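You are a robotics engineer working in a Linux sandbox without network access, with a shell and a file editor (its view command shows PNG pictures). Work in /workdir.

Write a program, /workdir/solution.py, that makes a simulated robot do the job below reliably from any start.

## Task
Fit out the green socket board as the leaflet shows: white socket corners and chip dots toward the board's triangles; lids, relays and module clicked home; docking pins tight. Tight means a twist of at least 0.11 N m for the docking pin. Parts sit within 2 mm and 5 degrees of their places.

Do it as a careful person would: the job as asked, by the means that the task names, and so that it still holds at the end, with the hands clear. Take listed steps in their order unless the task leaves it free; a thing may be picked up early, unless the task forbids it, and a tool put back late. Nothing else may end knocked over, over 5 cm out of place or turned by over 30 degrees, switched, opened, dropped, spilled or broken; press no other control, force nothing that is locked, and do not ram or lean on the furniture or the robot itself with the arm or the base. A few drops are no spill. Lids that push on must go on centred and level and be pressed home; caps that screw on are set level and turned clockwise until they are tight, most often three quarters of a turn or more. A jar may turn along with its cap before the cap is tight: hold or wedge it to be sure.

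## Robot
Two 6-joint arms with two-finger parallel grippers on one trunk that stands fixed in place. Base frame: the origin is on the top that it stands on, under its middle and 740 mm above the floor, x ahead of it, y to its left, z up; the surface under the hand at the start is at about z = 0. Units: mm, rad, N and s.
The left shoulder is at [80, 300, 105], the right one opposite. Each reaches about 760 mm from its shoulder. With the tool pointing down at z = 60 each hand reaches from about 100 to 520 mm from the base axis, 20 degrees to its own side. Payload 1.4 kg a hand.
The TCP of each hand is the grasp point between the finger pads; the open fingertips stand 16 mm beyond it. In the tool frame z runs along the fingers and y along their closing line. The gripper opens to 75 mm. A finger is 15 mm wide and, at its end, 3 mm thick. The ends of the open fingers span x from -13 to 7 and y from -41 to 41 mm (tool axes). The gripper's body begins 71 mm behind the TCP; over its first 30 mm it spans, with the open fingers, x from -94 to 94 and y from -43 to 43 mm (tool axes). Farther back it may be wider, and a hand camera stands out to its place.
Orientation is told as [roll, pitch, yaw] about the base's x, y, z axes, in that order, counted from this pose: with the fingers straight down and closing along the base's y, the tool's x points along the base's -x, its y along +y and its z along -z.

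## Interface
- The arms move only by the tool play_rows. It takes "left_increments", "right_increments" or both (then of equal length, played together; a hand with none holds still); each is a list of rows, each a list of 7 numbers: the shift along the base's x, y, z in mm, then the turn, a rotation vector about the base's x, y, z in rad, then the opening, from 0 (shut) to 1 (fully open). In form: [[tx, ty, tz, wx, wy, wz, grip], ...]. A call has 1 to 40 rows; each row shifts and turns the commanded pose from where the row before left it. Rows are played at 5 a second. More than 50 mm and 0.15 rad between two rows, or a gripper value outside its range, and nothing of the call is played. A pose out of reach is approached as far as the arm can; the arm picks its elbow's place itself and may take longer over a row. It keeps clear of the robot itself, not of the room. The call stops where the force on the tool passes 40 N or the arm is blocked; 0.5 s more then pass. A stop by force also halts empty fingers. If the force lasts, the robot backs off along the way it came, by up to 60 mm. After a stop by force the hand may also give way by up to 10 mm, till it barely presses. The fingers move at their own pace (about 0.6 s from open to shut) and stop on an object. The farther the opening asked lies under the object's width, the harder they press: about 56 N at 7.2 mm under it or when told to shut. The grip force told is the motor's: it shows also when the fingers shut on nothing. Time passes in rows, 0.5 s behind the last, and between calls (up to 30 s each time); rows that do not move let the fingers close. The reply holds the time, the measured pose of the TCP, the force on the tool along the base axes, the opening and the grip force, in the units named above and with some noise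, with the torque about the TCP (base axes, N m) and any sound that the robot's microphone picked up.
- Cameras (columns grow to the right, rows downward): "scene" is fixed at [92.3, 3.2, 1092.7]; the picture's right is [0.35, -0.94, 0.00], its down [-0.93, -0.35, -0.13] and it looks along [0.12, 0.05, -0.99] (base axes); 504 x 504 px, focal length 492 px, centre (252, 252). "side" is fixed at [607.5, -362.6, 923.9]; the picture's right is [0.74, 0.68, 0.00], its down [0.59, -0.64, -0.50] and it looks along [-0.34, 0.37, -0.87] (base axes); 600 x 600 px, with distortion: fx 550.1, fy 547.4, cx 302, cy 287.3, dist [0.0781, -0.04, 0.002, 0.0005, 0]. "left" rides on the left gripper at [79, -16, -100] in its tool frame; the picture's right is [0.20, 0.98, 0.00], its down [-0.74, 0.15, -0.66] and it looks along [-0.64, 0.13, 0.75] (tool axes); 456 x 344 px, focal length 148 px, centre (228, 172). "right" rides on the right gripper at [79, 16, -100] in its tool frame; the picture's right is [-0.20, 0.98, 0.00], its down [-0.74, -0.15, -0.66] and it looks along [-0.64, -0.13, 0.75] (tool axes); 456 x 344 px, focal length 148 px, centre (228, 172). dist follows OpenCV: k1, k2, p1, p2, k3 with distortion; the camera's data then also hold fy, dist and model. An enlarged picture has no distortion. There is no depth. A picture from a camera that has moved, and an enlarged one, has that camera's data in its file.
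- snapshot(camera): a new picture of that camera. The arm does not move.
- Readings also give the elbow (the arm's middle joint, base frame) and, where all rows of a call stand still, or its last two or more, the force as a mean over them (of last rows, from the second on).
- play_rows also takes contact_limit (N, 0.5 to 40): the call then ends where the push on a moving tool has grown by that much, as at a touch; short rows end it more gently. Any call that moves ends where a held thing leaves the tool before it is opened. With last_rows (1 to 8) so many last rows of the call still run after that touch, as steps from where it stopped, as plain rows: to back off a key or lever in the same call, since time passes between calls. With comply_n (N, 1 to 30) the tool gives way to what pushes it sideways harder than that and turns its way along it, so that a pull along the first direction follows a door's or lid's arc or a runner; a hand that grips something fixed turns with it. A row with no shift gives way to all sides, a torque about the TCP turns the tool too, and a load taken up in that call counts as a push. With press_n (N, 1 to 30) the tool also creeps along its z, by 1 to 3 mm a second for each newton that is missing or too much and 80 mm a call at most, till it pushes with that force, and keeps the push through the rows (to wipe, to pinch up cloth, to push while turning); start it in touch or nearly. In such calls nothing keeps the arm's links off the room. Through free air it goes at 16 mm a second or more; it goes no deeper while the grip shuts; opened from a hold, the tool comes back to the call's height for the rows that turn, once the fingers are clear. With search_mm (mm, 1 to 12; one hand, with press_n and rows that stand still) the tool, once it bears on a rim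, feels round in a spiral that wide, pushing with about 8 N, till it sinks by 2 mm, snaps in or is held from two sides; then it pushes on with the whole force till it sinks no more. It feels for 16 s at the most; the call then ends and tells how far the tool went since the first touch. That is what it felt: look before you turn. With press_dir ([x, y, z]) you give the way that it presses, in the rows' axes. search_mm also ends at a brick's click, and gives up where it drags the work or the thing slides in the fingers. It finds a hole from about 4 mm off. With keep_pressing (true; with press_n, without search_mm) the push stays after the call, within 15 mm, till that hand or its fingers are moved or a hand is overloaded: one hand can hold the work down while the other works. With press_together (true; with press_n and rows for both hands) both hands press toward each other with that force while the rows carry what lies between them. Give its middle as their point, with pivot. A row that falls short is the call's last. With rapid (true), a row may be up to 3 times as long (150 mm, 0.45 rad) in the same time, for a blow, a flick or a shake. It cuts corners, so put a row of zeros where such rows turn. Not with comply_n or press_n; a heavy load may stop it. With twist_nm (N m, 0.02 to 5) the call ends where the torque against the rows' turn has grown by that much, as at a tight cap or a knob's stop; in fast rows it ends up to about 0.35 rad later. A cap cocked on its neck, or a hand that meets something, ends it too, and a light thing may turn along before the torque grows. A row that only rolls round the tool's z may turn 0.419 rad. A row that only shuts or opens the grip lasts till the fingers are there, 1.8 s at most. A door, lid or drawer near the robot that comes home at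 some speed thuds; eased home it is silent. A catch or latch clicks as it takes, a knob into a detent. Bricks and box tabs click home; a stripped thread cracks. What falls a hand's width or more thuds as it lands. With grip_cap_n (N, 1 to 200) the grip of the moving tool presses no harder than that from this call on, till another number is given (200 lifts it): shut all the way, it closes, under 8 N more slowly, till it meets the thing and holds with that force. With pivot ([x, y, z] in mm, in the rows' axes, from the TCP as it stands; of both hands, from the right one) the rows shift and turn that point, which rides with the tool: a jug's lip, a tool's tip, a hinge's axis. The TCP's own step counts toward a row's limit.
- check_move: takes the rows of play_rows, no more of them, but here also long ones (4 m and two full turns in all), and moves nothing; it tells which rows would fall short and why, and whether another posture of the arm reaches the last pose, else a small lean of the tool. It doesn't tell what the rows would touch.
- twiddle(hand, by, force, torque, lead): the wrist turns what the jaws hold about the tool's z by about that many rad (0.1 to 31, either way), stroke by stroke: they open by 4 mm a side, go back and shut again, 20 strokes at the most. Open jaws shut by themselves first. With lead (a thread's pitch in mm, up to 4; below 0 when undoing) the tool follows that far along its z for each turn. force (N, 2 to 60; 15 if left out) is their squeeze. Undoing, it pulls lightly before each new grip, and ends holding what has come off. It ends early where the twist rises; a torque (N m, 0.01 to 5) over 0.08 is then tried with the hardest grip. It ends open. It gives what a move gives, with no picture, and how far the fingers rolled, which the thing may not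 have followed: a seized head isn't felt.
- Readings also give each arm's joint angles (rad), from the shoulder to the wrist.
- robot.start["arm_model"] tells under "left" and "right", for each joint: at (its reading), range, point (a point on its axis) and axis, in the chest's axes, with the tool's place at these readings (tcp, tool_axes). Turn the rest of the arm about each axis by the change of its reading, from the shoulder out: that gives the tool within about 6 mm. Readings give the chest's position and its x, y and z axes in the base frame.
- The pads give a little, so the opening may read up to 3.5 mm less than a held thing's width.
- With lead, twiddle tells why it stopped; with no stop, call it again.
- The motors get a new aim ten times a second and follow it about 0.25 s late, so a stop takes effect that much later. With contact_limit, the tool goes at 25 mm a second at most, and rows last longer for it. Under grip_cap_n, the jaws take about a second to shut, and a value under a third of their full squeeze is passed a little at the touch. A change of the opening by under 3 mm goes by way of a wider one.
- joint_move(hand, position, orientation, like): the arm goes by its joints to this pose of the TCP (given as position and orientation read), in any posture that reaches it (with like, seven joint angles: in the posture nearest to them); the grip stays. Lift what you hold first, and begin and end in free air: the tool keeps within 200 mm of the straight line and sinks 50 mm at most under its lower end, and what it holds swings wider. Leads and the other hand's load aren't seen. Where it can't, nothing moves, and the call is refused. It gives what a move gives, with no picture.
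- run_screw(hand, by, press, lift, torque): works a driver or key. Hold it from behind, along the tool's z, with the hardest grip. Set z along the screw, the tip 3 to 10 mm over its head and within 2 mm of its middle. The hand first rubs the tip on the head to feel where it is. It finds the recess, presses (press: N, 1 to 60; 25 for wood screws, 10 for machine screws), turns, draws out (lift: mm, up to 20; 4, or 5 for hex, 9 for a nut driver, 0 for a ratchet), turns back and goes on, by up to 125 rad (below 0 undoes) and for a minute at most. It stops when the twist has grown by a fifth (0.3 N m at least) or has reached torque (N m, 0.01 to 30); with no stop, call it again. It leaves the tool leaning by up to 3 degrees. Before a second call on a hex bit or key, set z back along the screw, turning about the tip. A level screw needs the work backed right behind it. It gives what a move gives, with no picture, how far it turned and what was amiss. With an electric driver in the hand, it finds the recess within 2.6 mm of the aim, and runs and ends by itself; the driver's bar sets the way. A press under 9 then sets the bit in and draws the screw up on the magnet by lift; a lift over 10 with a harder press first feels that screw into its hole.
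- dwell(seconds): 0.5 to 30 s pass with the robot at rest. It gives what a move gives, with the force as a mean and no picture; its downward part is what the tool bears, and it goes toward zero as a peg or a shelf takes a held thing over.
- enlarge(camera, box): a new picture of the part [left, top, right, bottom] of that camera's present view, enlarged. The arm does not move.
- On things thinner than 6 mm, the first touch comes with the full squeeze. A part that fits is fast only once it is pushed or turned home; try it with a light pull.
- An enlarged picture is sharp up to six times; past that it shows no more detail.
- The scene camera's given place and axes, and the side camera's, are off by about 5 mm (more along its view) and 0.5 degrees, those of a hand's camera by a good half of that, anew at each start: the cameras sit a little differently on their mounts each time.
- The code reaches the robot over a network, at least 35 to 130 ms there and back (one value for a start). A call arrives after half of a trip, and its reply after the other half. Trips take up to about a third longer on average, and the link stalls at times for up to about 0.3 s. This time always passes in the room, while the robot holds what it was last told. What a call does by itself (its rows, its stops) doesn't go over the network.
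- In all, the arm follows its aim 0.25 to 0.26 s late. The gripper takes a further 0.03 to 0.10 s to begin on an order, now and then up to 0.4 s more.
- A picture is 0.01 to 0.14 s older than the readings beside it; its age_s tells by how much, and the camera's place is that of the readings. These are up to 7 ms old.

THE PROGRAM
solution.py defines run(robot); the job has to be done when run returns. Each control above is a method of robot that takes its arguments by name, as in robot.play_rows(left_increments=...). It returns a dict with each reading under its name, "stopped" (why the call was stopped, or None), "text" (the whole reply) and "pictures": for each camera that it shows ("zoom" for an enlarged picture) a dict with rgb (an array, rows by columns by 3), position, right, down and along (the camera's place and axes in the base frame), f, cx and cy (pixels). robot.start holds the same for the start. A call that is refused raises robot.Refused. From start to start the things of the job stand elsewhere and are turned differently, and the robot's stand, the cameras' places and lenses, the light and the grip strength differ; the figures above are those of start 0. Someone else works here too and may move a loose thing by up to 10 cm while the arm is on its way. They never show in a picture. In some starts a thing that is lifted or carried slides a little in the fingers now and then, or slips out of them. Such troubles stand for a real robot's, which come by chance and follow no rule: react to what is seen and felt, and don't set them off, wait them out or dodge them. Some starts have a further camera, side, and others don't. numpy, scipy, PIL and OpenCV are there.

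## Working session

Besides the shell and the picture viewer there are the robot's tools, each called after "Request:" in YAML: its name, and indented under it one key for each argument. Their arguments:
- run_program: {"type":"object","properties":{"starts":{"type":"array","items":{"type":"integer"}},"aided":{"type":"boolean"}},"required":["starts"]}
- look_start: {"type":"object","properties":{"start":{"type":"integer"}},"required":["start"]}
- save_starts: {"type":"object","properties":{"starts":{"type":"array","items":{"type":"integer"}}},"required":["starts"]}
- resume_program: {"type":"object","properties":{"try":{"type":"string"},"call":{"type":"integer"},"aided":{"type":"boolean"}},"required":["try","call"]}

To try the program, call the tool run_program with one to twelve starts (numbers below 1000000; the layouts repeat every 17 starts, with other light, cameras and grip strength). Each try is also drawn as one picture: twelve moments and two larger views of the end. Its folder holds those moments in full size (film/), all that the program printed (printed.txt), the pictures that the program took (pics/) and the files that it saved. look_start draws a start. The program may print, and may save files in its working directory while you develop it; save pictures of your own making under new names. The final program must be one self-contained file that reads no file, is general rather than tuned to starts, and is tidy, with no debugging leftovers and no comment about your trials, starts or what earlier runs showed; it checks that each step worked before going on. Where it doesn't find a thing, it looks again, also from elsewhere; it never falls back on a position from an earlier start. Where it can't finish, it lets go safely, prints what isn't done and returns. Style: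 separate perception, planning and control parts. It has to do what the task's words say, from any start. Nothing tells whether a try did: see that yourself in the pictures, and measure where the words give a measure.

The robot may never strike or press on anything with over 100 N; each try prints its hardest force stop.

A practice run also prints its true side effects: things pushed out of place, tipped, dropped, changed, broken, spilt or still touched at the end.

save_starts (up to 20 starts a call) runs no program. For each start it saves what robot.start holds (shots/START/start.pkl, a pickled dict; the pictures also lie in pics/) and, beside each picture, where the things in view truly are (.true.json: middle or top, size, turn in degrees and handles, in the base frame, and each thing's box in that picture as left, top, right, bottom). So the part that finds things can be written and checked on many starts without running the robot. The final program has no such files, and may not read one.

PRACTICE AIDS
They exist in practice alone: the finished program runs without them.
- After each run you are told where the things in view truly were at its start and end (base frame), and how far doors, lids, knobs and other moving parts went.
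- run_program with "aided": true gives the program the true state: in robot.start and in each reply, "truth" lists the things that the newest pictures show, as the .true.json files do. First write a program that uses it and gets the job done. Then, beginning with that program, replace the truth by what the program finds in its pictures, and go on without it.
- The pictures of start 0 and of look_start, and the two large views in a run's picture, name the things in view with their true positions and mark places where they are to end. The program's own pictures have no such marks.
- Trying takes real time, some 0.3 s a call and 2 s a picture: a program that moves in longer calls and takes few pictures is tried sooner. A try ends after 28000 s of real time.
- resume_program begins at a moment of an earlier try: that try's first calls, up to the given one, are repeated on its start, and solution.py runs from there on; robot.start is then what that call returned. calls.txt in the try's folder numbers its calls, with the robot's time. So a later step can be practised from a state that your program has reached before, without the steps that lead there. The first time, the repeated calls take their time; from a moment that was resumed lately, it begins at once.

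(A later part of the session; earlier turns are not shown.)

```bash
cd /workdir && cat src/38_bench.py src/40_arm_model.py src/45_table.py src/60_clearance.py src/62_routes.py
```

```text
# ======================================================================
# What is known about the bench
# ======================================================================

@dataclass(eq=False)
class Part:
    kind: Kind
    pose: np.ndarray
    doubt: float = 3.0      # how far it may be from that pose
    mounted: bool = False

    @property
    def middle(self):
        return transform(self.pose, self.kind.middle)

    @property
    def upright(self):
        return self.pose[2, 2] > 0.9


@dataclass(eq=False)
class Seat:
    name: str
    kind: Kind
    place: np.ndarray       # the mounted part's pose in the board's frame
    clicks: bool = False
    under: "Seat" = None    # the seat that has to be filled first
    part: Part = None


def leaflet_steps():
    """The seats, step by step as on the leaflet."""
    def stack(kind, z, under=(None, None), clicks=False):
        return [Seat(f"{kind.name} on site {number + 1}", kind, pose((*SITES[number], PCB_TOP + z)), clicks, under[number])
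                for number in range(2)]

    def relays(kind, numbers):
        return [Seat(f"{kind.name} in K{k}", kind, pose((*RELAY_BASES[k - 1], BASE_TOP - kind.plug)), True) for k in numbers]

    pins = [Seat(f"{side} docking pin", PIN, pose((*bush, BUSH_TOP - PIN.plug))) for side, bush in zip(("left", "right"), BUSHES)]
    sockets = stack(SOCKET, 0)
    chips = stack(CHIP, 12, sockets)
    lids = stack(LID, 6.5, chips, True)
    module = Seat("module in the ID slot", MODULE, pose((*MODULE_SLOT, SLOT_TOP - MODULE.plug)), True)
    return [pins, sockets, chips, lids, stack(SINK, 16, lids), relays(ORANGE_RELAY, (1, 3)), relays(BLACK_RELAY, (2, 4)), [module]]


@dataclass
class Bench:
    board: np.ndarray = None
    tray: np.ndarray = None
    parts: list = field(default_factory=list)       # on the table or on the board, not in a hand
    fixtures: list = field(default_factory=list)    # bodies that stay where they are
    strangers: list = field(default_factory=list)   # bodies over things that are no part of the job

    def bodies(self, without=()):
        bodies = self.fixtures + self.strangers + [(solid, self.board, 0.0) for solid in BOARD_HULL]
        if self.tray is not None:
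            bodies += [(solid, self.tray, 0.5) for solid in TRAY_HULL]
        return bodies + [(solid, part.pose, part.doubt) for part in self.parts if part not in without for solid in part.kind.hull]

    def screens(self, without=()):
        """The parts, as screens for fits."""
        return [(part.kind.screen, part.pose, 0.5) for part in self.parts if part not in without]


def robot_bodies(bases):
    """The robot's own stand: the middle column, and each arm's foot."""
    bodies = [(octagon(105, 0, 130), np.eye(4), 4.0), (octagon(60, 0, 1200), np.eye(4), 4.0)]
    for base in bases:
        bodies += [(box(74, 204, 0, 16), pose([*base, 0]), 2.0), (octagon(80, 0, 140), pose([*base, 0]), 4.0)]
    return bodies


def leaflet_body(start, end):
    """A sheet that leans back from a line on the table, which runs from right to left."""
    half = np.linalg.norm(end - start) / 2
    rings = [at_height(rectangle(300 - lean, 2 * half, 150 + lean / 2), z) for lean, z in ((0, 0), (145, 265))]
    along = end - start
    return Solid("", *rings), flat_pose(*(start + end) / 2, 0, math.atan2(-along[0], along[1])), 3.0


# ======================================================================
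# Perception: where a hand and its camera truly are
# ======================================================================

PAD = np.array([0.0, 0.0, 8.0])


def tool_reading(readings, side):
    axes = Rotation.from_euler("xyz", readings[f"{side}_orientation"]).as_matrix() @ TOOL_DOWN
    return pose(readings[f"{side}_position"], axes)


class ArmModel:
    """An arm as its motors read it (`nominal`) and as it truly stands (`actual`), with its camera's mount."""

    DOUBT = np.array([2.5 * DEG] * 6 + [3.0] * 3 + [0.3 * DEG] * 3 + [8.0, 8.0, 3.0] + [0.6 * DEG] * 2)

    def __init__(self, start, side):
        chest = pose(start["chest position"], Rotation.from_matrix(np.array(start["chest axes"]).T).as_matrix())
        self.side = side
        self.nominal, self.actual = (Kinematics(start["arm_model"][side], chest) for _ in range(2))
        self.base = self.nominal.base
        self.wide = View(start["pictures"][side])
        self.given_mount = inverse(self.nominal.tool) @ self.wide.frame
        self.board_sights = []
        self.finger_sight = None
        self.set_errors(np.zeros(len(self.DOUBT)))

    def set_errors(self, errors):
        """Six joint offsets, the camera's shift and turn on its mount, and the shift and tilt of the arm's foot."""
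        self.errors = errors
        self.actual.at = self.nominal.at - errors[:6]
        self.mount = nudged(self.given_mount, errors[6:12])
        foot = pose([*self.base, 0])
        self.actual.stand = nudged(foot, np.append(errors[12:], 0)) @ inverse(foot)

    def calibrate(self):
        """Set the errors so that all sightings agree with where the fingers and the board are."""
        def residuals(errors):
            self.set_errors(errors)
            terms = [errors / self.DOUBT]
            if self.finger_sight is not None:
                terms.append((transform(inverse(self.mount), PAD) - self.finger_sight) / 0.4)
            for joints, seen, place in self.board_sights:
                shift, spin = difference(self.actual.chain(joints)[0] @ self.mount @ seen, place)
                terms += [shift / 0.5, spin / (0.1 * DEG)]
            return np.concatenate(terms)

        self.set_errors(least_squares(residuals, self.errors, x_scale=self.DOUBT, loss="soft_l1", f_scale=2.5, ftol=1e-5).x)


# ======================================================================
# Perception: the table as seen from above
# ======================================================================

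TABLE_LOW, TABLE_HIGH = np.array([-20.0, -600.0]), np.array([700.0, 600.0])


def table_points(z, pixel):
    """A grid of points over the table, as rows along x and columns along y."""
    x, y = np.meshgrid(*[np.arange(low, high, pixel) for low, high in zip(TABLE_LOW, TABLE_HIGH)], indexing="ij")
    return np.dstack([x, y, np.full_like(x, z)])


def from_above(view, camera, z, pixel):
    """The picture laid onto a level plane over the table; black where it shows nothing."""
    pixels = view.project(transform(inverse(camera), table_points(z, pixel)))
    return cv2.remap(view.rgb, pixels.astype(np.float32), None, cv2.INTER_LINEAR)


def find_board(view, camera):
    """The board's fit in a picture from high above, or None."""
    red, green, blue = cv2.split(from_above(view, camera, PCB_TOP, 2.0).astype(np.float32))
    mask = ((green > 1.2 * red + 5) & (green > 1.05 * blue + 3)).astype(np.uint8)
    count, labels, stats, _ = cv2.connectedComponentsWithStats(cv2.morphologyEx(mask, cv2.MORPH_CLOSE, np.ones((5, 5))))
    fits = []
    for label in 1 + np.argsort(-stats[1:, cv2.CC_STAT_AREA])[:2]:
        corners = cv2.boxPoints(cv2.minAreaRect(np.argwhere(labels == label).astype(np.float32))) * 2.0 + TABLE_LOW
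        along = max(np.diff(corners[:3], axis=0), key=np.linalg.norm)
        for flip in (0, math.pi):
            guess = flat_pose(*corners.mean(0), 0, math.atan2(along[1], along[0]) + flip)
            fits.append(search_shape(BOARD_SHAPE, guess, spread([10, 10, 8], [0.6 * DEG, 0.6 * DEG, 4 * DEG]), view, camera, 15))
    best = max(fits, key=lambda fit: fit.support, default=None)
    return best if best is not None and best.support > 0.35 else None


# ======================================================================
# Planning: keeping the hand, its load and the arm clear of things
# ======================================================================

TIP = 16.0
FINGER_LEVELS = [(TIP, -6, 6, 0, 3), (2, -20, 6.5, 0, 5.3), (-19, -40, 7, 0, 9.5), (-33, -60, 7, 0, 16),
                 (-42, -94, 7, 0, 24), (-57, -94, 7, 0, 32)]


class Hand:
    """The room that a gripper takes at one opening: points in its tool frame, each with a distance to keep."""

    def __init__(self, side, opening):
        camera_y = -16 if side == "left" else 16
        rails = 112 + max(0, opening - 35)
        self.solids = finger_solids(opening, FINGER_LEVELS) + [box(100, rails, -80, -57, -40)]
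        points = np.concatenate([surface_points(solid, 4 if solid.corners[:, 2].min() > 0 else 11) for solid in self.solids])
        points = np.unique(points.round(2), axis=0)
        balls = np.array([(-44, 0, -z, 42) for z in (100, 130, 160)] + [(84, camera_y, -106, 24)]
                         + [(x, camera_y / 2, -128 + x / 4, 14) for x in (0, 20, 40, 60)], float)
        self.solids += [octagon(76, -175, -80, -44), box(36, 36, -124, -88, 84, camera_y), box(80, 24, -138, -105, 30, camera_y / 2)]
        self.points = np.concatenate([points, balls[:, :3]])
        self.margins = np.concatenate([0.5 + 0.06 * (TIP - points[:, 2]), balls[:, 3]])

    @cached_property
    def clutter(self):
        return Clutter((solid, np.eye(4), 0.0) for solid in self.solids)


@lru_cache(maxsize=None)
def _hand(side, opening):
    return Hand(side, opening)


def hand_at(side, opening):
    return _hand(side, round(opening))


def arm_balls(points):
    """Balls, as middles and radii, that cover the upper arm, the forearm and the wrist."""
    _, shoulder, elbow, wrist, side, _ = points
    middles = np.concatenate([np.linspace(shoulder, elbow, 6), np.linspace(elbow, wrist, 6)[1:], [side]])
    return middles, np.full(len(middles), 48.0)


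class Clutter:
    """Convex bodies on the table, each given as a solid, its pose and how far to grow it."""

    def __init__(self, bodies):
        self.bodies = list(bodies)
        count = max([len(solid.planes) for solid, _, _ in self.bodies], default=1)
        self.planes = np.zeros((len(self.bodies), count, 4), np.float32)
        self.low, self.high = np.zeros((2, len(self.bodies), 3))
        for number, (solid, frame, grow) in enumerate(self.bodies):
            planes = solid.planes @ inverse(frame) - [0, 0, 0, grow]
            self.planes[number] = planes[np.arange(count) % len(planes)]
            corners = transform(frame, solid.corners)
            self.low[number], self.high[number] = corners.min(0) - grow, corners.max(0) + grow

    def room(self, points, margins, enough=20.0):
        """The least distance of the points from any body, less their margins; `enough` at the most."""
        reach = (np.broadcast_to(margins, len(points)) + enough)[:, None]
        above, below = points + reach, points - reach
        bodies = np.flatnonzero(((self.low < above.max(0)) & (self.high > below.min(0))).all(1))
        if not len(bodies):
            return enough
        near = ((self.low[bodies, None] < above) & (self.high[bodies, None] > below)).all(2)
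        body, point = np.nonzero(near)
        if not len(body):
            return enough
        planes = self.planes[bodies[body]]
        distance = (np.einsum("nkj,nj->nk", planes[..., :3], points[point]) + planes[..., 3]).max(1)
        return min(enough, (distance - reach[point, 0]).min() + enough)


def arm_bodies(model, joints, opening):
    """An arm that stands still, as bodies for the other one to keep clear of."""
    tool, points, _ = model.actual.chain(joints)
    bodies = [(solid, tool, 8.0) for solid in hand_at(model.side, opening).solids]
    for start, end in zip(points[1:4], points[2:5]):
        axes = Rotation.align_vectors([end - start], [EZ])[0].as_matrix()
        bodies.append((octagon(90, -40, np.linalg.norm(end - start) + 40), pose(start, axes), 5.0))
    return bodies


class Mover:
    """One arm among the things on the table, with its fingers at some opening and perhaps a load."""

    JOINT_MARGIN = 0.07

    def __init__(self, model, clutter, opening, load=None, tips_on_table=False):
        self.arm, self.clutter = model.actual, clutter
        self.hand = hand_at(model.side, opening)
        self.points, self.margins = self.hand.points, self.hand.margins
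        if load is not None:
            self.points, self.margins = np.concatenate([self.points, load]), np.append(self.margins, np.full(len(load), 0.5))
        self.off_table = self.points[:, 2] < (-4 if tips_on_table else np.inf)

    def reaches(self, tool):
        return self.arm.margin(tool) > self.JOINT_MARGIN

    def room(self, joints, enough):
        """How far the hand, its load and the arm stay from touching anything; `enough` at the most."""
        tool, axes, _ = self.arm.chain(joints)
        points = transform(tool, self.points)
        middles, radii = arm_balls(axes)
        own = np.linalg.norm(points[::4, None] - middles[:6], axis=2) - radii[:6] - self.margins[::4, None] / 2
        return min(self.clutter.room(points, self.margins, enough), self.clutter.room(middles[4:], radii[4:], enough),
                   (points[:, 2] - self.margins)[self.off_table].min(), own.min())

    def fits(self, tool, room=0.0):
        return self.reaches(tool) and self.room(self.arm.solve(tool), room + 1) >= room

    def leaned(self, tool, pivot=None, room=None):
        """The pose, leaned about a point toward or away from the arm's base as little as it takes; else None."""
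        pivot = tool[:3, 3] if pivot is None else pivot
        axis = np.cross(unit(np.append(pivot[:2] - self.arm.base, 0)), EZ)
        for lean in sorted(range(-45, 61, 3), key=abs):
            result = pose(pivot) @ turn(axis, lean * DEG) @ pose(-pivot) @ tool
            if self.reaches(result) if room is None else self.fits(result, room):
                return result
        return None

    def _lifted(self, joints, height, radius):
        tool = self.arm.chain(joints)[0]
        offset = tool[:2, 3] - self.arm.base
        position = self.arm.base + unit(offset) * np.clip(np.linalg.norm(offset), *radius)
        result = self.leaned(pose([*position, max(height, tool[2, 3])], tool[:3, :3]))
        return joints if result is None else self.arm.solve(result)

    def _slack(self, route, worst):
        """The least room along a route beyond what is wanted, which is little at its ends; gives up below `worst`."""
        steps = np.array([route[0]] + joint_steps(self.arm, route, 14.0, 0.1))
        way = np.append(0, np.cumsum(np.abs(np.diff(steps, axis=0) * [350, 350, 300, 200, 170, 100]).max(1)))
        wanted = np.minimum(np.minimum(way, way[-1] - way) * 0.2 - 1.5, 12.0)
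        slack = 0.0
        for joints, room in zip(steps[1:-1], wanted[1:-1]):
            slack = min(slack, self.room(joints, max(room, 0) + 1) - room)
            if slack < worst:
                break
        return slack

    def route(self, start, goal):
        """Joint waypoints from joint angles to a tool pose: straight, or over and round what is in the way."""
        end = self.arm.solve(goal)
        best, most = None, -10.0
        ways = [(0, (0, 999))] + [(height, radius) for radius in ((0, 999), (190, 400), (230, 300))
                                  for height in (75, 105, 140, 200)]
        for height, radius in ways:
            route = [start, self._lifted(start, height, (0, 999)), self._lifted(start, height, radius),
                     self._lifted(end, height, radius), self._lifted(end, height, (0, 999)), end]
            slack = self._slack(route, most)
            if slack > most:
                best, most = route, slack
            if slack >= 0:
                break
        return best


def joint_steps(arm, route, shift, spin):
    """Joint angles along a route, so close together that the tool's steps stay under these sizes."""
    steps = []
    for start, end in zip(route, route[1:]):
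        if np.abs(end - start).max() < 1e-4:
            continue
        tools = [arm.chain(joints)[0] for joints in np.linspace(start, end, 5)]
        longest = np.max([gap(a, b) for a, b in zip(tools, tools[1:])], axis=0)
        steps += list(np.linspace(start, end, math.ceil(4.3 * (longest / [shift, spin]).max()) + 1)[1:])
    return steps or [route[-1]]
```

```bash
cd /workdir && cat src/64_grasps.py src/66_planner.py src/70_arm.py
```

```text
# ======================================================================
# Planning: ways to hold a part, and to reach it where it lies or goes
# ======================================================================

FINGER_OUTLINE = np.array([(-6, TIP), (6, TIP), (7, -19), (-40, -19), (-20, 2)], float)


@dataclass(eq=False)
class Grasp:
    tool: np.ndarray    # the tool's pose in the part's frame
    width: float
    cost: float = 0.0

    def lowest(self, up):
        """How far down the fingers reach, along a direction in the part's frame."""
        return (transform(self.tool, np.insert(FINGER_OUTLINE, 1, 0, axis=1)) @ up).min()


def grip_cost(kind, faces, tool):
    """The cost of a grasp by how much of the faces its pads cover, and how centrally; None if too little."""
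    spots = np.zeros((9, 9, 3))
    shares = (np.arange(9) + 0.5) / 9
    spots[..., 1 - faces.axis], spots[..., 2] = np.meshgrid((shares - 0.5) * faces.length, faces.bottom + shares * (faces.top - faces.bottom))
    x, y, z = transform(inverse(tool), kind.points).T
    if ((np.abs(y) > faces.width / 2 + 1) & (z < TIP + 2) & (x < 8) & (x > z - TIP - 8)).any():
        return None
    x, _, z = transform(inverse(tool), spots.reshape(-1, 3)).T
    covered = (z < TIP) & (z > -10) & (x < 6) & (x > np.maximum(-12, z - TIP - 5))
    if covered.sum() < 3:
        return None
    patch = spots.reshape(-1, 3)[covered]
    height = np.ptp(z[covered]) + (faces.top - faces.bottom) / 9
    if height < min(5.5, faces.top - faces.bottom - 1.5):
        return None
    return 8 / height + 0.12 * abs(patch[:, 1 - faces.axis].mean())


@lru_cache(maxsize=None)
def grasps_of(kind, up=(0, 0, 1)):
    """Grasps, best first, of a part that rests with this axis of its own up."""
    grasps = []
    for number, faces in enumerate(kind.faces):
        if up[faces.axis]:
            continue
        upright = up[2] > 0
        floor = kind.floor if upright else 1.5 - kind.resting(np.array(up))[2, 3]
        rise = np.array(up, float)
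        closing = np.eye(3)[faces.axis]
        across, half = np.cross(EZ, closing), (faces.top - faces.bottom) / 2
        for flip, lean in itertools.product((1, -1), np.arange(-48, 49, 8) * DEG):
            approach = rotation(closing * lean) @ -rise
            axes = np.column_stack([np.cross(flip * closing, approach), flip * closing, approach])
            for offset, shallower in itertools.product((0, -4, 4) if kind.sides else (0,), (0, 4, 8) if kind.sides else (0,)):
                aim = EZ * (faces.bottom + half) + axes[:, 0] * (offset + (0 if kind is PIN and upright else 2))
                reach = min(10.0, half * abs(approach[2]) + faces.length / 2 * abs(approach @ across) + 5)
                grasp = Grasp(pose(aim + approach * (reach - TIP), axes), faces.width)
                grasp.tool = shifted(grasp.tool, -approach * (max(0, floor - grasp.lowest(rise)) / math.cos(lean) + shallower))
                cost = grip_cost(kind, faces, grasp.tool)
                if cost is not None:
                    grasp.cost = cost + 3 * lean * lean + 0.5 * abs(lean) + 0.3 * number * bool(kind.sides) + 0.03 * abs(offset)
                    grasps.append(grasp)
    return sorted(grasps, key=lambda grasp: grasp.cost)


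def up_axis(place):
    """The axis of a part's own that is nearest to pointing up."""
    axis = np.abs(place[2, :3]).argmax()
    return tuple(int(x) for x in np.eye(3)[axis] * np.sign(place[2, axis]))


def alike(kind, place):
    """The poses that the part cannot be told from, with the same axis up."""
    poses = [place @ turn(EZ, 2 * math.pi * k / kind.turns) for k in range(kind.turns)]
    return [other for other in poses if other[2, :3] @ place[2, :3] > 0.99]


@dataclass
class Access:
    """How a hand comes to a part's place and leaves it."""
    place: np.ndarray   # the part's pose there
    tool: np.ndarray    # the tool's pose there,
    lifted: np.ndarray  # straight above it,
    clear: np.ndarray   # and where the fingertips are well over the part
    opening: float
    cost: float


def access(model, clutter, kind, place, grasp, lift):
    """The access to a part's pose with a grasp, which starts by `lift` mm straight up; None if there is none."""
    tool = place @ grasp.tool
    margin = model.actual.margin(tool)
    if margin < Mover.JOINT_MARGIN:
        return None
    lifted = shifted(tool, EZ * lift)
    height = transform(place, kind.points)[:, 2].max() + 16 - grasp.lowest(place[2, :3]) - place[2, 3]
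    inward = unit(np.append(model.base - tool[:2, 3], 0))
    inward -= tool[:3, 1] * (inward @ tool[:3, 1])
    for gap_cost, finger_gap in ((0, 6.5), (0.6, 4.0), (2.0, 2.2)):
        mover = Mover(model, clutter, grasp.width + 2 * finger_gap, tips_on_table=True)
        room = mover.room(model.actual.solve(tool), 3.0)
        if room < 0 or not mover.fits(lifted):
            continue
        for way in (EZ, -tool[:3, 2], EZ + inward * 0.7):
            clear = shifted(lifted, way / way[2] * max(height - lift, 12))
            if mover.fits(clear) and mover.fits(between(lifted, clear, 0.5)):
                cost = gap_cost + (3 - room) / 4 + max(0, 0.25 - margin) * 3
                return Access(place, tool, lifted, clear, grasp.width + 2 * finger_gap, cost)
    return None


def best_access(model, clutter, kind, place, grasp, lift):
    """The cheapest access to any of the poses that look like this one."""
    poses = sorted(alike(kind, place), key=lambda other: -model.actual.margin(other @ grasp.tool))
    best = None
    for other in poses:
        found = access(model, clutter, kind, other, grasp, lift)
        if found is not None and (best is None or found.cost < best.cost):
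            best = found
        if best is not None and best.cost < 0.8:
            break
    return best


# ======================================================================
# Planning: how a part gets to its seat
# ======================================================================

PICK_LIFT, HOVER, BACK_OFF = 8.0, 3.5, 38.0
HANDOVER_GAP = 4.0
STAGING_COST, HANDOVER_COST = 6.0, 8.0


def backed(tool, distance):
    return shifted(tool, -tool[:3, 2] * distance)


def hands_room(side, grasp, other_side, other):
    """The least room between two hands on one part, while either opens and draws back from it."""
    if grasp.tool[:3, 2] @ other.tool[:3, 2] > math.cos(55 * DEG):
        return -1.0
    room = 3.0
    for (side_a, a), (side_b, b) in itertools.permutations([(side, grasp), (other_side, other)]):
        still, moving = hand_at(side_a, a.width), hand_at(side_b, b.width + 2 * HANDOVER_GAP)
        for distance in (0, 12, BACK_OFF):
            relative = inverse(a.tool) @ backed(b.tool, distance)
            room = min(room, still.clutter.room(transform(relative, moving.points), moving.margins + 1, 3),
                       moving.clutter.room(transform(inverse(relative), still.points), still.margins + 1, 3))
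            if room < 0:
                return room
    return room


@dataclass
class Handover:
    place: np.ndarray   # the part's pose in the air
    grasp: Grasp        # the taking hand's grasp
    cost: float


@dataclass
class Pick:
    side: str
    grasp: Grasp
    access: Access
    cost: float


class Planner:
    """Ways for one part to one seat: straight there, by a free spot on the table, or from hand to hand."""

    def __init__(self, bench, models, part, seat):
        self.bench, self.part, self.seat, self.kind = bench, part, seat, part.kind
        self.models = {model.side: model for model in models}
        self.clutter = Clutter(bench.bodies(without=[part]))
        self.goal = bench.board @ seat.place
        self._mountings = {}

    @staticmethod
    def other(side):
        return "left" if side == "right" else "right"

    def mounting(self, side, grasp):
        """The access to the seat with a grasp, or None."""
        if (side, grasp) not in self._mountings:
            suits = grasp.tool[2, 2] < -math.cos(6 * DEG if self.kind is PIN else 55 * DEG)
            self._mountings[side, grasp] = suits and best_access(
                self.models[side], self.clutter, self.kind, self.goal, grasp, self.kind.plug + HOVER) or None
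        return self._mountings[side, grasp]

    def picking(self, side, grasp, place):
        return best_access(self.models[side], self.clutter, self.kind, place, grasp, PICK_LIFT)

    def _cheapest(self, grasps, find, count):
        """The cheapest few of (cost, side, grasp, access) that `find` allows."""
        found = []
        for grasp in grasps:
            if len(found) >= count and grasp.cost > found[count - 1][0]:
                break
            for side in self.models:
                way = find(side, grasp)
                if way is not None:
                    found.append((grasp.cost + way.cost, side, grasp, way))
            found.sort(key=lambda option: option[0])
        return found[:count]

    def _mountable(self, side, count):
        return self._cheapest(grasps_of(self.kind), lambda s, grasp: self.mounting(s, grasp) if s == side else None, count)

    def _pickable(self, side, count):
        return self._cheapest(grasps_of(self.kind, up_axis(self.part.pose)),
                              lambda s, grasp: self.picking(s, grasp, self.part.pose) if s == side else None, count)

    def straight(self):
        """The best pick from which the same hand can mount the part, or None."""
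        def both(side, grasp):
            mounting = self.mounting(side, grasp)
            picking = mounting and self.picking(side, grasp, self.part.pose)
            return picking and replace(picking, cost=picking.cost + mounting.cost)

        options = self._cheapest(grasps_of(self.kind), both, 1) if self.part.upright else []
        return next((Pick(side, grasp, way, cost) for cost, side, grasp, way in options), None)

    def pick(self):
        """The best pick from which the part can get to its seat in any way, or None."""
        best = self.straight()
        options = sorted((option for side in self.models for option in self._pickable(side, 40)), key=lambda option: option[0])
        for cost, side, grasp, way in options:
            if best is not None and best.cost < cost + STAGING_COST + 3:
                break
            onward = self.onward(side, grasp)
            if onward is not None and (best is None or cost + onward.cost < best.cost):
                best = Pick(side, grasp, way, cost + onward.cost)
        return best

    def onward(self, side, grasp):
        """What a hand that cannot mount its part should do: the Access to a free spot, a Handover, or None."""
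        ways = [self.staging, self.handover] if self.kind is not PIN else [self.handover, self.staging]
        for way in ways + [self.double_handover]:
            found = way(side, grasp)
            if found is not None:
                return found
        return None

    @cached_property
    def _spots(self):
        """Free spots on the table, those between the arms first."""
        grid = np.array(list(itertools.product(range(110, 480, 15), range(-330, 331, 15))), float)
        ring = circle(2 * self.kind.radius + 14, count=12)
        rooms = np.array([self.clutter.room(at_height(np.vstack([ring, ring / 2, [0, 0]]) + spot, 4), 0, 22) for spot in grid])
        order = np.argsort(np.linalg.norm(grid - [215, 0], axis=1) - 5 * rooms)
        spots = []
        for spot in grid[order][rooms[order] > 0]:
            if all(np.linalg.norm(spot - other) > 28 for other in spots):
                spots.append(spot)
        return spots[:30]

    def staging(self, side, grasp):
        """The access to a spot where the part can stand and be taken anew for its seat, or None."""
        if self.kind is MODULE or grasp.lowest(EZ) < self.kind.floor - 3 or grasp.tool[2, 2] > -0.6:
            return None
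        mountable = sorted((option for s in self.models for option in self._mountable(s, 4)), key=lambda option: option[0])
        best = None
        for number, spot in enumerate(self._spots):
            for yaw in np.arange(0, 2 * math.pi / self.kind.turns - 1e-3, 30 * DEG):
                place = flat_pose(*spot, 0, yaw)
                down = self.picking(side, grasp, place)
                for cost, taker, other, _ in mountable if down else ():
                    cost += STAGING_COST + down.cost + 0.1 * number
                    up = (best is None or cost < best.cost) and self.picking(taker, other, place)
                    if up and (best is None or cost + up.cost < best.cost):
                        best = replace(down, cost=cost + up.cost)
            if best is not None and best.cost < mountable[0][0] + STAGING_COST + 1.0 + 0.2 * number:
                break
        return best

    def _variants(self, grasp):
        """The same grasp on the part turned to look alike."""
        steps = range(0, self.kind.turns, 6 if self.kind is PIN else 1)
        return [replace(grasp, tool=turn(EZ, 2 * math.pi * k / self.kind.turns) @ grasp.tool) for k in steps]

    def _best_handover(self, side, grasp, takings):
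        """The cheapest handover to one of these (cost, grasp) of the other hand."""
        options = [(cost + (3 - room) * 0.6, variant) for cost, taking in takings for variant in self._variants(taking)
                   for room in [hands_room(side, grasp, self.other(side), variant)] if room >= 0]
        for cost, taking in sorted(options, key=lambda option: option[0])[:6]:
            place = self._meeting(side, grasp, taking)
            if place is not None:
                return Handover(place, taking, cost + HANDOVER_COST)
        return None

    def handover(self, side, grasp):
        """A handover to a grasp with which the other hand can mount the part, or None."""
        return self._best_handover(side, grasp, [(cost, taking) for cost, _, taking, _ in self._mountable(self.other(side), 40)])

    def double_handover(self, side, grasp):
        """A handover to a grasp from which this hand can take the part back and mount it, or None."""
        if not self._mountable(side, 1):
            return None
        takings = []
        for taking in sorted((g for up in self.kind.sides[:2] for g in grasps_of(self.kind, up_axis_of(up))), key=lambda g: g.cost)[:150]:
            if any(hands_room(side, grasp, self.other(side), variant) >= 0 for variant in self._variants(taking)):
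                back = self.handover(self.other(side), taking)
                takings += [(taking.cost + back.cost, taking)] if back else []
            if len(takings) >= 3:
                break
        return self._best_handover(side, grasp, takings)

    def _meeting(self, side, grasp, taking):
        """A pose in the air between the arms at which both can hold the part, or None."""
        hands = [(self.models[side], grasp), (self.models[self.other(side)], taking)]
        down = unit(grasp.tool[:3, 2] + taking.tool[:3, 2])
        across = unit(grasp.tool[:3, 2] - taking.tool[:3, 2]) * (-1 if side == "left" else 1)
        level = np.array([np.cross(across, -down), across, -down])
        options = []
        for x, swing, lean, bank in itertools.product((220, 280), (0, -30, 30, -60, 60), (0, 25, 50), (0, -25, 25)):
            axes = rotation(EZ * swing * DEG) @ rotation(-EY * lean * DEG) @ rotation(EX * bank * DEG) @ level
            place = pose(np.array([x, 0, 135]) - axes @ self.kind.middle, axes)
            margin = 0.45
            for model, hold in hands:
                margin = min(margin, model.actual.margin(place @ hold.tool)) if margin > 0.15 else margin
            if margin > 0.15:
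                options.append((abs(swing) / 200 + lean / 200 + abs(bank) / 100 - 3 * margin, place))
        for _, place in sorted(options, key=lambda option: option[0])[:8]:
            if all(Mover(model, self.clutter, hold.width + 2 * HANDOVER_GAP).fits(backed(place @ hold.tool, distance), 10)
                   for model, hold in hands for distance in (0, BACK_OFF)):
                return place
        return None


def up_axis_of(axis):
    return tuple(int(x) for x in axis)


# ======================================================================
# Control: one arm
# ======================================================================

FULL_OPENING = 75.0


class Setback(Exception):
    """A step did not work out; the job looks again and goes on."""


class Link:
    """The robot's controls, with the newest readings kept at hand."""

    def __init__(self, robot):
        self.robot, self.readings = robot, robot.start

    def call(self, control, **arguments):
        try:
            reply = getattr(self.robot, control)(**arguments)
        except self.robot.Refused as refusal:
            raise Setback(f"{control} was refused: {refusal}") from refusal
        if "left_position" in reply:
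            self.readings = reply
        return reply

    def enlarge(self, camera, box):
        return View(self.call("enlarge", camera=camera, box=[float(edge) for edge in box])["pictures"]["zoom"])


class Arm:
    """Moves and senses one hand. All poses here are true ones: the arm's model turns them into readings."""

    def __init__(self, link, side):
        self.link, self.side = link, side
        self.model = ArmModel(link.robot.start, side)
        self.opening = FULL_OPENING     # as last ordered
        self.part = None                # what it holds,
        self.hold = None                # and that part's pose in the tool's frame

    def reading(self, name):
        return self.link.readings[f"{self.side}_{name}"]

    @property
    def joints(self):
        joints = self.model.nominal.solve(tool_reading(self.link.readings, self.side))
        return np.array(self.reading("joint angles"))[Kinematics.MOVING] if joints is None else joints

    @property
    def pose(self):
        return self.model.actual.chain(self.joints)[0]

    @property
    def width(self):
        return self.reading("width")

    def rows(self, steps):
        tools = [self.model.nominal.chain(joints)[0] for joints in [self.joints, *steps]]
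        return [[*map(float, np.concatenate(difference(a, b))), self.opening / FULL_OPENING] for a, b in zip(tools, tools[1:])]

    def play(self, rows, **options):
        for first in range(0, len(rows), 40):
            reply = self.link.call("play_rows", **{f"{self.side}_increments": rows[first:first + 40]}, **options)
            if reply["stopped"]:
                break
        return reply

    def follow(self, route):
        reply = self.play(self.rows(joint_steps(self.model.nominal, route, 42.0, 0.135)))
        if reply["stopped"]:
            raise Setback(f"the {self.side} arm was stopped on its way: {reply['stopped']}")

    def line(self, goal, step=12.0, **options):
        """Move straight to a pose, by `step` mm a row."""
        start = self.pose
        distance, angle = gap(start, goal)
        count = max(1, math.ceil(distance / step), math.ceil(angle / 0.06))
        steps = [self.model.actual.solve(between(start, goal, (k + 1) / count)) for k in range(count)]
        if any(joints is None for joints in steps):
            raise Setback(f"the {self.side} arm cannot reach")
        return self.play(self.rows(steps), **options)

    def settle(self, goal, within=0.8, tries=3):
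        """Correct for the give of the joints until the hand stands at a pose."""
        for _ in range(tries):
            distance, angle = gap(self.pose, goal)
            if distance < within and angle < within * DEG:
                break
            self.line(goal)

    def stand(self, rows=1, **options):
        return self.play([[0.0] * 6 + [self.opening / FULL_OPENING]] * rows, **options)

    def set_opening(self, opening, **options):
        self.opening = float(np.clip(opening, 0, FULL_OPENING))
        return self.stand(**options)

    def row_direction(self, direction):
        """A true direction in the axes that rows are given in."""
        ahead = self.model.actual.solve(shifted(self.pose, direction))
        return [float(x) for x in unit(self.rows([ahead])[0][:3])]

    def look(self, middle, radius):
        """An enlarged picture from the hand's camera of a ball, with the camera's pose."""
        camera, wide = self.pose @ self.model.mount, self.model.wide
        local = transform(inverse(camera), middle)
        size = np.array([wide.width, wide.height])
        half = size / 2 * np.clip(2 * radius * wide.focal[0] / max(local[2], 1) / wide.height, 1 / 6, 1)
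        centre = np.clip(wide.project(local) + 0.5, half, size - half)
        return self.link.enlarge(self.side, [*(centre - half), *(centre + half)]), camera

    def fingers(self, grow=1.0):
        """The fingers, as a screen for fits."""
        return finger_shape(round(self.width * 2) / 2), self.pose, grow
```

```bash
cd /workdir && cat exp/e3.py exp/truthbench.py exp/plan1.py tools.py build.py py
```

```text
import pickle,time
LOG=[]
def park_pose(arm,heading,radius=205,z=140):
    h=heading*DEG*(1 if arm.side=='left' else -1)
    return pose([*(arm.model.base+radius*np.array([math.cos(h),math.sin(h)])),z],rotation(EZ*h)@TOOL_DOWN)
def both(link,arms,goals):
    R={}
    for a,g in zip(arms,goals):
        q=a.joints; up=a.model.actual.solve(Mover(a.model,Clutter([]),75).leaned(shifted(a.pose,EZ*15)))
        R[a.side+'_increments']=a.rows(joint_steps(a.model.nominal,[q,a.model.actual.solve(g)],42,.135))
    n=max(map(len,R.values()))
    for a in arms: R[a.side+'_increments']+=[[0.0]*6+[a.opening/75]]*(n-len(R[a.side+'_increments']))
    r=link.call('play_rows',**R)
    if r['stopped'] or any('reach' in k or 'short' in k for k in r): print('STOP',r['text'][:400])
def mosaic(link,wide,n=3):
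    w=wide.width/n
    T=[[link.call('enlarge',camera='scene',box=[c*w,r*w,(c+1)*w,(r+1)*w])['pictures']['zoom'] for c in range(n)] for r in range(n)]
    p=dict(T[0][0]); p['rgb']=np.vstack([np.hstack([t['rgb'] for t in row]) for row in T]); return p
VIEWS=[(0,22,0,290),(-75,0,0,230),(-40,30,-25,260),(0,-10,0,230),(40,30,25,260),(75,0,0,230)]
def run(robot):
  try:
    link=Link(robot); arms=[Arm(link,s) for s in('left','right')]; wide=View(robot.start['pictures']['scene'])
    for hd in(-38,28):
        both(link,arms,[park_pose(a,hd) for a in arms])
        p=mosaic(link,wide); LOG.append(dict(tag='mosaic',pic=p,q=[a.joints for a in arms]))
    v=View(p); t=time.time(); f=find_board(v,v.frame); print('board',f.pose[:3,3].round(1),round(f.support,2),round(time.time()-t,1))
    board=flat_pose(*f.pose[:2,3],0,yaw_of(f.pose))
    for a in arms:
        v,c=a.look(transform(a.pose,[-10,0,-5]),52)
        f=search_shape(a.fingers()[0],a.pose,spread(3,.3*DEG),v,c,8)
        a.model.finger_sight=transform(inverse(c)@f.pose,PAD); LOG.append(dict(tag='fing',side=a.side,view=v.__dict__.copy() and None,sight=a.model.finger_sight,support=f.support))
        print(a.side,'fingers',round(f.support,2),(inverse(a.pose)@f.pose)[:3,3].round(1),end=' ')
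        a.model.set_errors(np.r_[np.zeros(6),-(inverse(a.pose)@f.pose)[:3,3],0,0,0])
    for a,o in (arms,arms[::-1]):
        cl=Clutter([(box(900,400,0,500,0,370),board,0),(box(2000,2000,0,55),np.eye(4),0),(octagon(110,0,1200),np.eye(4),0)]+arm_bodies(o.model,o.joints,75))
        m=Mover(a.model,cl,75); mid=transform(board,[0,0,PCB_TOP]); h=math.atan2(*(mid[:2]-a.model.base)[::-1])
        print('\n',a.side,end=' ')
        for k,(roll,tilt,side,dist) in enumerate(VIEWS):
            R=rotation(EZ*h)@rotation(-EY*tilt*DEG)@rotation(EX*side*DEG)@rotation(EZ*roll*DEG)@TOOL_DOWN
            aim=unit(a.model.mount[:3,2]+EZ*1.1)
            T=m.leaned(pose(mid-R@(aim*dist+a.model.mount[:3,3]),R),mid,room=12)
            if T is None: print('skip',end=' '); continue
            a.follow(m.route(a.joints,T)); a.stand()
            v,c=a.look(mid,135 if k==0 else 100)
            t=time.time()
            f=search_shape(BOARD_SHAPE,board,spread(20,5*DEG),v,c,60 if k==0 else 25,[a.fingers()],yaws=np.array([-7,-3.5,0,3.5,7] if k==0 else [-3,0,3])*DEG,tries=3 if k==0 else 2)
            d=gap(f.pose,board); print('%.2f(%.1f %.1f %.1fs)'%(f.support,d[0],d[1]/DEG,time.time()-t),end=' ')
            LOG.append(dict(tag='cal',side=a.side,q=a.joints,seen=inverse(c)@f.pose,support=f.support,rgb=v.rgb,focal=v.focal,centre=v.centre,width=a.width,jr=a.reading('joint angles'),frame=v.frame))
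            if f.support>0.35:
                a.model.board_sights.append((a.joints,inverse(c)@f.pose)); board=calibrate([x.model for x in arms],board)
            if k==0: LOG.append(dict(tag='wide',side=a.side,q=a.joints,pic=link.call('snapshot',camera=a.side)['pictures'][a.side]))
        a.follow(m.route(a.joints,park_pose(a,10)))
    print('\nboard',board[:2,3].round(1),round(yaw_of(board)/DEG,2))
    LOG.append(dict(tag='end',board=board,errors=[a.model.errors for a in arms],start={k:robot.start[k] for k in robot.start}))
  finally: pickle.dump(LOG,open('log.pkl','wb'))
TB={0:(365,70),1:(365,70),2:(315,20),3:(365,-30),4:(365,-30),5:(315,20),6:(365,-30),7:(365,70),8:(365,-80),9:(365,-30),10:(365,-30),11:(365,-30),12:(315,-80),13:(365,70),14:(315,-80),15:(365,70),16:(365,70)}
def truth_parts(things):
    K={'test socket':SOCKET,'set-up chip':CHIP,'heat sink':SINK,'socket lid':LID,'docking pin':PIN,'memory module':MODULE}; parts=[]; n=0
    for t in things:
        k=K.get(t['name'])
        if t['name']=='plug-in relay': k=(ORANGE_RELAY,BLACK_RELAY)[n%2]; n+=1
        if k is None: continue
        P=flat_pose(*t['centre'][:2],21 if k is CHIP else 0,t['yaw']*DEG)
        if t['tilt']: P=P@k.resting(EY if k is MODULE or t['foot_top_z'][1]==16 else EX)
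        parts.append(Part(k,P,1.0))
    return parts
def truth_bench(s,things):
    b=Bench(); b.board=flat_pose(*TB[s%17],0,-90*DEG); b.parts=truth_parts(things)
    c=[p.pose[:3,3] for p in b.parts if p.kind is CHIP]; d=c[1]-c[0]; b.tray=flat_pose(*(c[0]+c[1])[:2]/2,0,math.atan2(d[1],d[0]))@pose((0,60,0))
    x,y=TB[s%17]; b.fixtures=robot_bodies([(60,300),(60,-300)])+[leaflet_body(np.array([x+172.,y-215]),np.array([x+172.,y+205]))]
    return b
from tools import *
import time,sys
exec(open('exp/truthbench.py').read())
for s in map(int,sys.argv[1:]) if sys.argv[1:] else range(17):
    b=truth_bench(s,truth(s)); M=[ArmModel(D0,x) for x in('left','right')]; out=[]; t0=time.time()
    for step in leaflet_steps():
        todo=list(step)
        while todo:
            opts=[]; t=time.time()
            for seat in todo:
                for p in b.parts:
                    if p.kind is seat.kind and not p.mounted:
                        P=Planner(b,M,p,seat); k=P.pick()
                        opts.append((k.cost if k else 99,seat,p,P,k))
            def total(o): return o[0]+sum(x[0] for x in opts if x[1] is not o[1] and x[2] is not o[2])
            c,seat,p,P,k=min(opts,key=lambda o:(round(total(o),3),o[0]))
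            how='FAIL@%d,%d'%tuple(p.middle[:2]) if k is None else k.side[0]+('' if P.mounting(k.side,k.grasp) else {Access:'S',Handover:'H'}[type(P.onward(k.side,k.grasp))])
            out.append(f'{seat.kind.name.split()[-1][:4]}:{how}{c:.0f}'+(f'({time.time()-t:.0f}s)' if time.time()-t>3 else ''))
            p.pose=b.board@seat.place; p.mounted=True; p.doubt=0; todo.remove(seat)
    print(s,' '.join(out),'%.0fs'%(time.time()-t0),flush=True)
import pickle,glob,numpy as np,cv2
from PIL import Image
def sheet(ims,name='/tmp/s.png',n=3,scale=1,labels=None):
    ims=[np.ascontiguousarray(i) for i in ims]
    if scale!=1: ims=[cv2.resize(i,None,fx=scale,fy=scale,interpolation=cv2.INTER_AREA if scale<1 else cv2.INTER_CUBIC) for i in ims]
    h=max(i.shape[0] for i in ims);w=max(i.shape[1] for i in ims)
    n=min(n,len(ims))
    W=np.zeros((h*((len(ims)+n-1)//n),w*n,3),np.uint8)
    for j,i in enumerate(ims):
        if i.ndim==2:i=np.dstack([i]*3)
        i=i.copy()
        if labels is not None: cv2.putText(i,str(labels[j]),(3,14),0,0.5,(255,255,0),1)
        W[(j//n)*h:(j//n)*h+i.shape[0],(j%n)*w:(j%n)*w+i.shape[1]]=i
    Image.fromarray(W).save(name)
def load(n,k=0): return pickle.load(open(sorted(glob.glob(f'/workdir/runs/{n:03d}_*/log.pkl'))[k],'rb'))
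from lib import *
def rectify(view,T_cam_obj,x0,x1,y0,y1,z,s=5,grid=10):
    xs=np.arange(x0,x1,1/s)+.5/s;ys=np.arange(y1,y0,-1/s)-.5/s
    X,Y=np.meshgrid(xs,ys);P=np.stack([X,Y,np.full_like(X,z)],-1)
    u=view.project(transform(T_cam_obj,P)).astype(np.float32)
    im=cv2.remap(view.rgb,u[...,0],u[...,1],cv2.INTER_CUBIC)
    if grid:
        o=im.copy()
        for x in range(int(np.ceil(x0/grid))*grid,int(x1)+1,grid):
            c=int(round((x-x0)*s));cv2.line(o,(c,0),(c,im.shape[0]),(255,0,255),1)
        for y in range(int(np.ceil(y0/grid))*grid,int(y1)+1,grid):
            c=int(round((y1-y)*s));cv2.line(o,(0,c),(im.shape[1],c),(255,0,255),1)
        im=cv2.addWeighted(im,.7,o,.3,0)
        for x in range(int(np.ceil(x0/grid))*grid,int(x1)+1,grid): cv2.putText(im,str(x),(int((x-x0)*s)+1,10),0,.35,(255,255,0),1)
        for y in range(int(np.ceil(y0/grid))*grid,int(y1)+1,grid): cv2.putText(im,str(y),(0,int((y1-y)*s)-1),0,.35,(255,255,0),1)
    return im
def overlay(view,camera,items,screens=(),scale=2,base=None):
    im=cv2.resize(view.rgb,None,fx=scale,fy=scale,interpolation=cv2.INTER_CUBIC) if base is None else base
    for shape,place in items:
        o=Outline(view,camera,shape,place,screens)
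        for u in np.round((o.pixels+.5)*scale-.5).astype(int):
            im[max(0,u[1]):u[1]+1+(scale<0),max(0,u[0]):u[0]+1]=(255,0,255)
            if scale>=2: im[u[1]:u[1]+2,u[0]:u[0]+2]=(255,0,255)
    return im
def fit_params(make,P,free,obs,iters=3,width=1.0,prior=1.0,verbose=True):
    """obs: list of dict(sights,place,cov,guess,screens). Joint fit of the params with the poses."""
    P=dict(P)
    for it in range(iters):
        S=make(P); D=[]
        for k in free:
            Q=dict(P);Q[k]+=1e-2; l=make(Q).lines
            D.append(((l[0][S.line]+S.share[:,None]*(l[1]-l[0])[S.line])-S.points)/1e-2)
        D=np.stack(D,1); n=len(free); H=np.eye(n)/prior**2; g=np.zeros(n); sup=[]
        for o in obs:
            f=fit_shape(S,o.get('guess',o['place']),o['cov'],o['sights'],o.get('screens',()),start=o['place'],widths=(width*1.5,width)); o['place']=f.pose; o['support']=f.support; sup.append(f.support)
            A=np.zeros((6+n,6+n));A[:6,:6]=np.linalg.inv(o['cov']);b=np.zeros(6+n)
            b[:6]=-A[:6,:6]@np.concatenate(difference(o.get('guess',o['place']),o['place']))
            for v,c in o['sights']:
                ol=Outline(v,c,S,f.pose,o.get('screens',()))
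                if len(ol.index)<9: continue
                st,wh=ol.profiles(int(3*width)+1); m=st*np.exp(-.5*(wh/(width*1.5))**2); bi=m.argmax(1); r=np.arange(len(bi)); m=m[r,bi];wh=wh[r,bi]
                J=np.column_stack([ol.jacobian,np.einsum('nkj,nj->nk',D[ol.index]@f.pose[:3,:3].T,ol.jacobian[:,:3])])
                w=m*ol.weights/(0.3*max(15,np.sqrt(ol.weights.sum()))); A+=(J*w[:,None]).T@J; b+=(J*w[:,None]).T@wh
            K=A[6:,:6]@np.linalg.inv(A[:6,:6]); H+=A[6:,6:]-K@A[:6,6:]; g+=b[6:]-K@b[:6]
        d=np.linalg.solve(H,g)
        for k,x in zip(free,d): P[k]+=x
    sd=np.sqrt(np.diag(np.linalg.inv(H)))
    if verbose: print('support %.2f'%np.mean(sup),' '.join(f'{k}={P[k]:.2f}({s:.2f})' for k,s in zip(free,sd)))
    return P
D0=pickle.load(open('/workdir/shots/0/start.pkl','rb'))
KIN={s:Kinematics(D0['arm_model'][s],pose((0,0,105))) for s in('left','right')}
CAL0={'left':(np.array([-0.7,0.91,0.11,0.28,-0.61,-0.13])*DEG,np.array([1.5,0,2,-.09*DEG,.09*DEG,.04*DEG])),'right':(np.array([1.02,-0.41,1.78,-2.28,1.19,-0.69])*DEG,np.array([-1.4,1.3,.3,.34*DEG,.16*DEG,.17*DEG]))}
def fix0(side,q): k=KIN[side]; return k.chain(q+CAL0[side][0])[0]@inverse(k.chain(q)[0])
def cam0(l): return fix0(l['side'],l['q'])@View(l['pic']).frame@twist_pose(CAL0[l['side']][1])
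CAL0={'left':(np.array([-0.69,0.86,-0.23,0.65,-0.6,-0.12])*DEG,np.array([1.5,0.2,1.7,-.08*DEG,.09*DEG,.04*DEG])),'right':(np.array([1.01,-0.4,1.39,-1.93,1.22,-0.69])*DEG,np.array([-1.4,1.5,0,.36*DEG,.18*DEG,.18*DEG]))}
MOUNT={'left':twist_pose(np.array([78.8,-16.2,-100.8,-0.5995,-0.488,1.3038])),'right':twist_pose(np.array([78.8,16.2,-100.8,-0.5149,-0.6325,1.6898]))}
import json
def survey_log(s): return pickle.load(open(sorted(glob.glob(f'/workdir/runs/00[678]_start{s}/log.pkl'))[-1],'rb'))
def truth(s): return json.load(open(f'/workdir/shots/{s%17}/pics/000_scene.true.json'))['things']
TRUE_BOARD={0:(365,70),1:(365,70),2:(315,20),3:(365,-30),4:(365,-30),5:(315,20),6:(365,-30),7:(365,70),8:(365,-80),9:(365,-30),10:(365,-30),11:(365,-30),12:(315,-80),13:(365,70),14:(315,-80),15:(365,70),16:(365,70)}
import sys,glob
parts=[open(f).read() for f in sorted(glob.glob('/workdir/src/*.py'))]
open('/workdir/lib.py','w').write(''.join(parts))
extra=''.join('\n\n'+open(f).read() for f in sys.argv[1:])
open('/workdir/solution.py','w').write(''.join(parts)+extra)
#!/bin/bash
cd /workdir; OMP_NUM_THREADS=1 OPENBLAS_NUM_THREADS=1 PYTHONPATH=/workdir:/workdir/exp:$PYTHONPATH exec python3 "$@"
```

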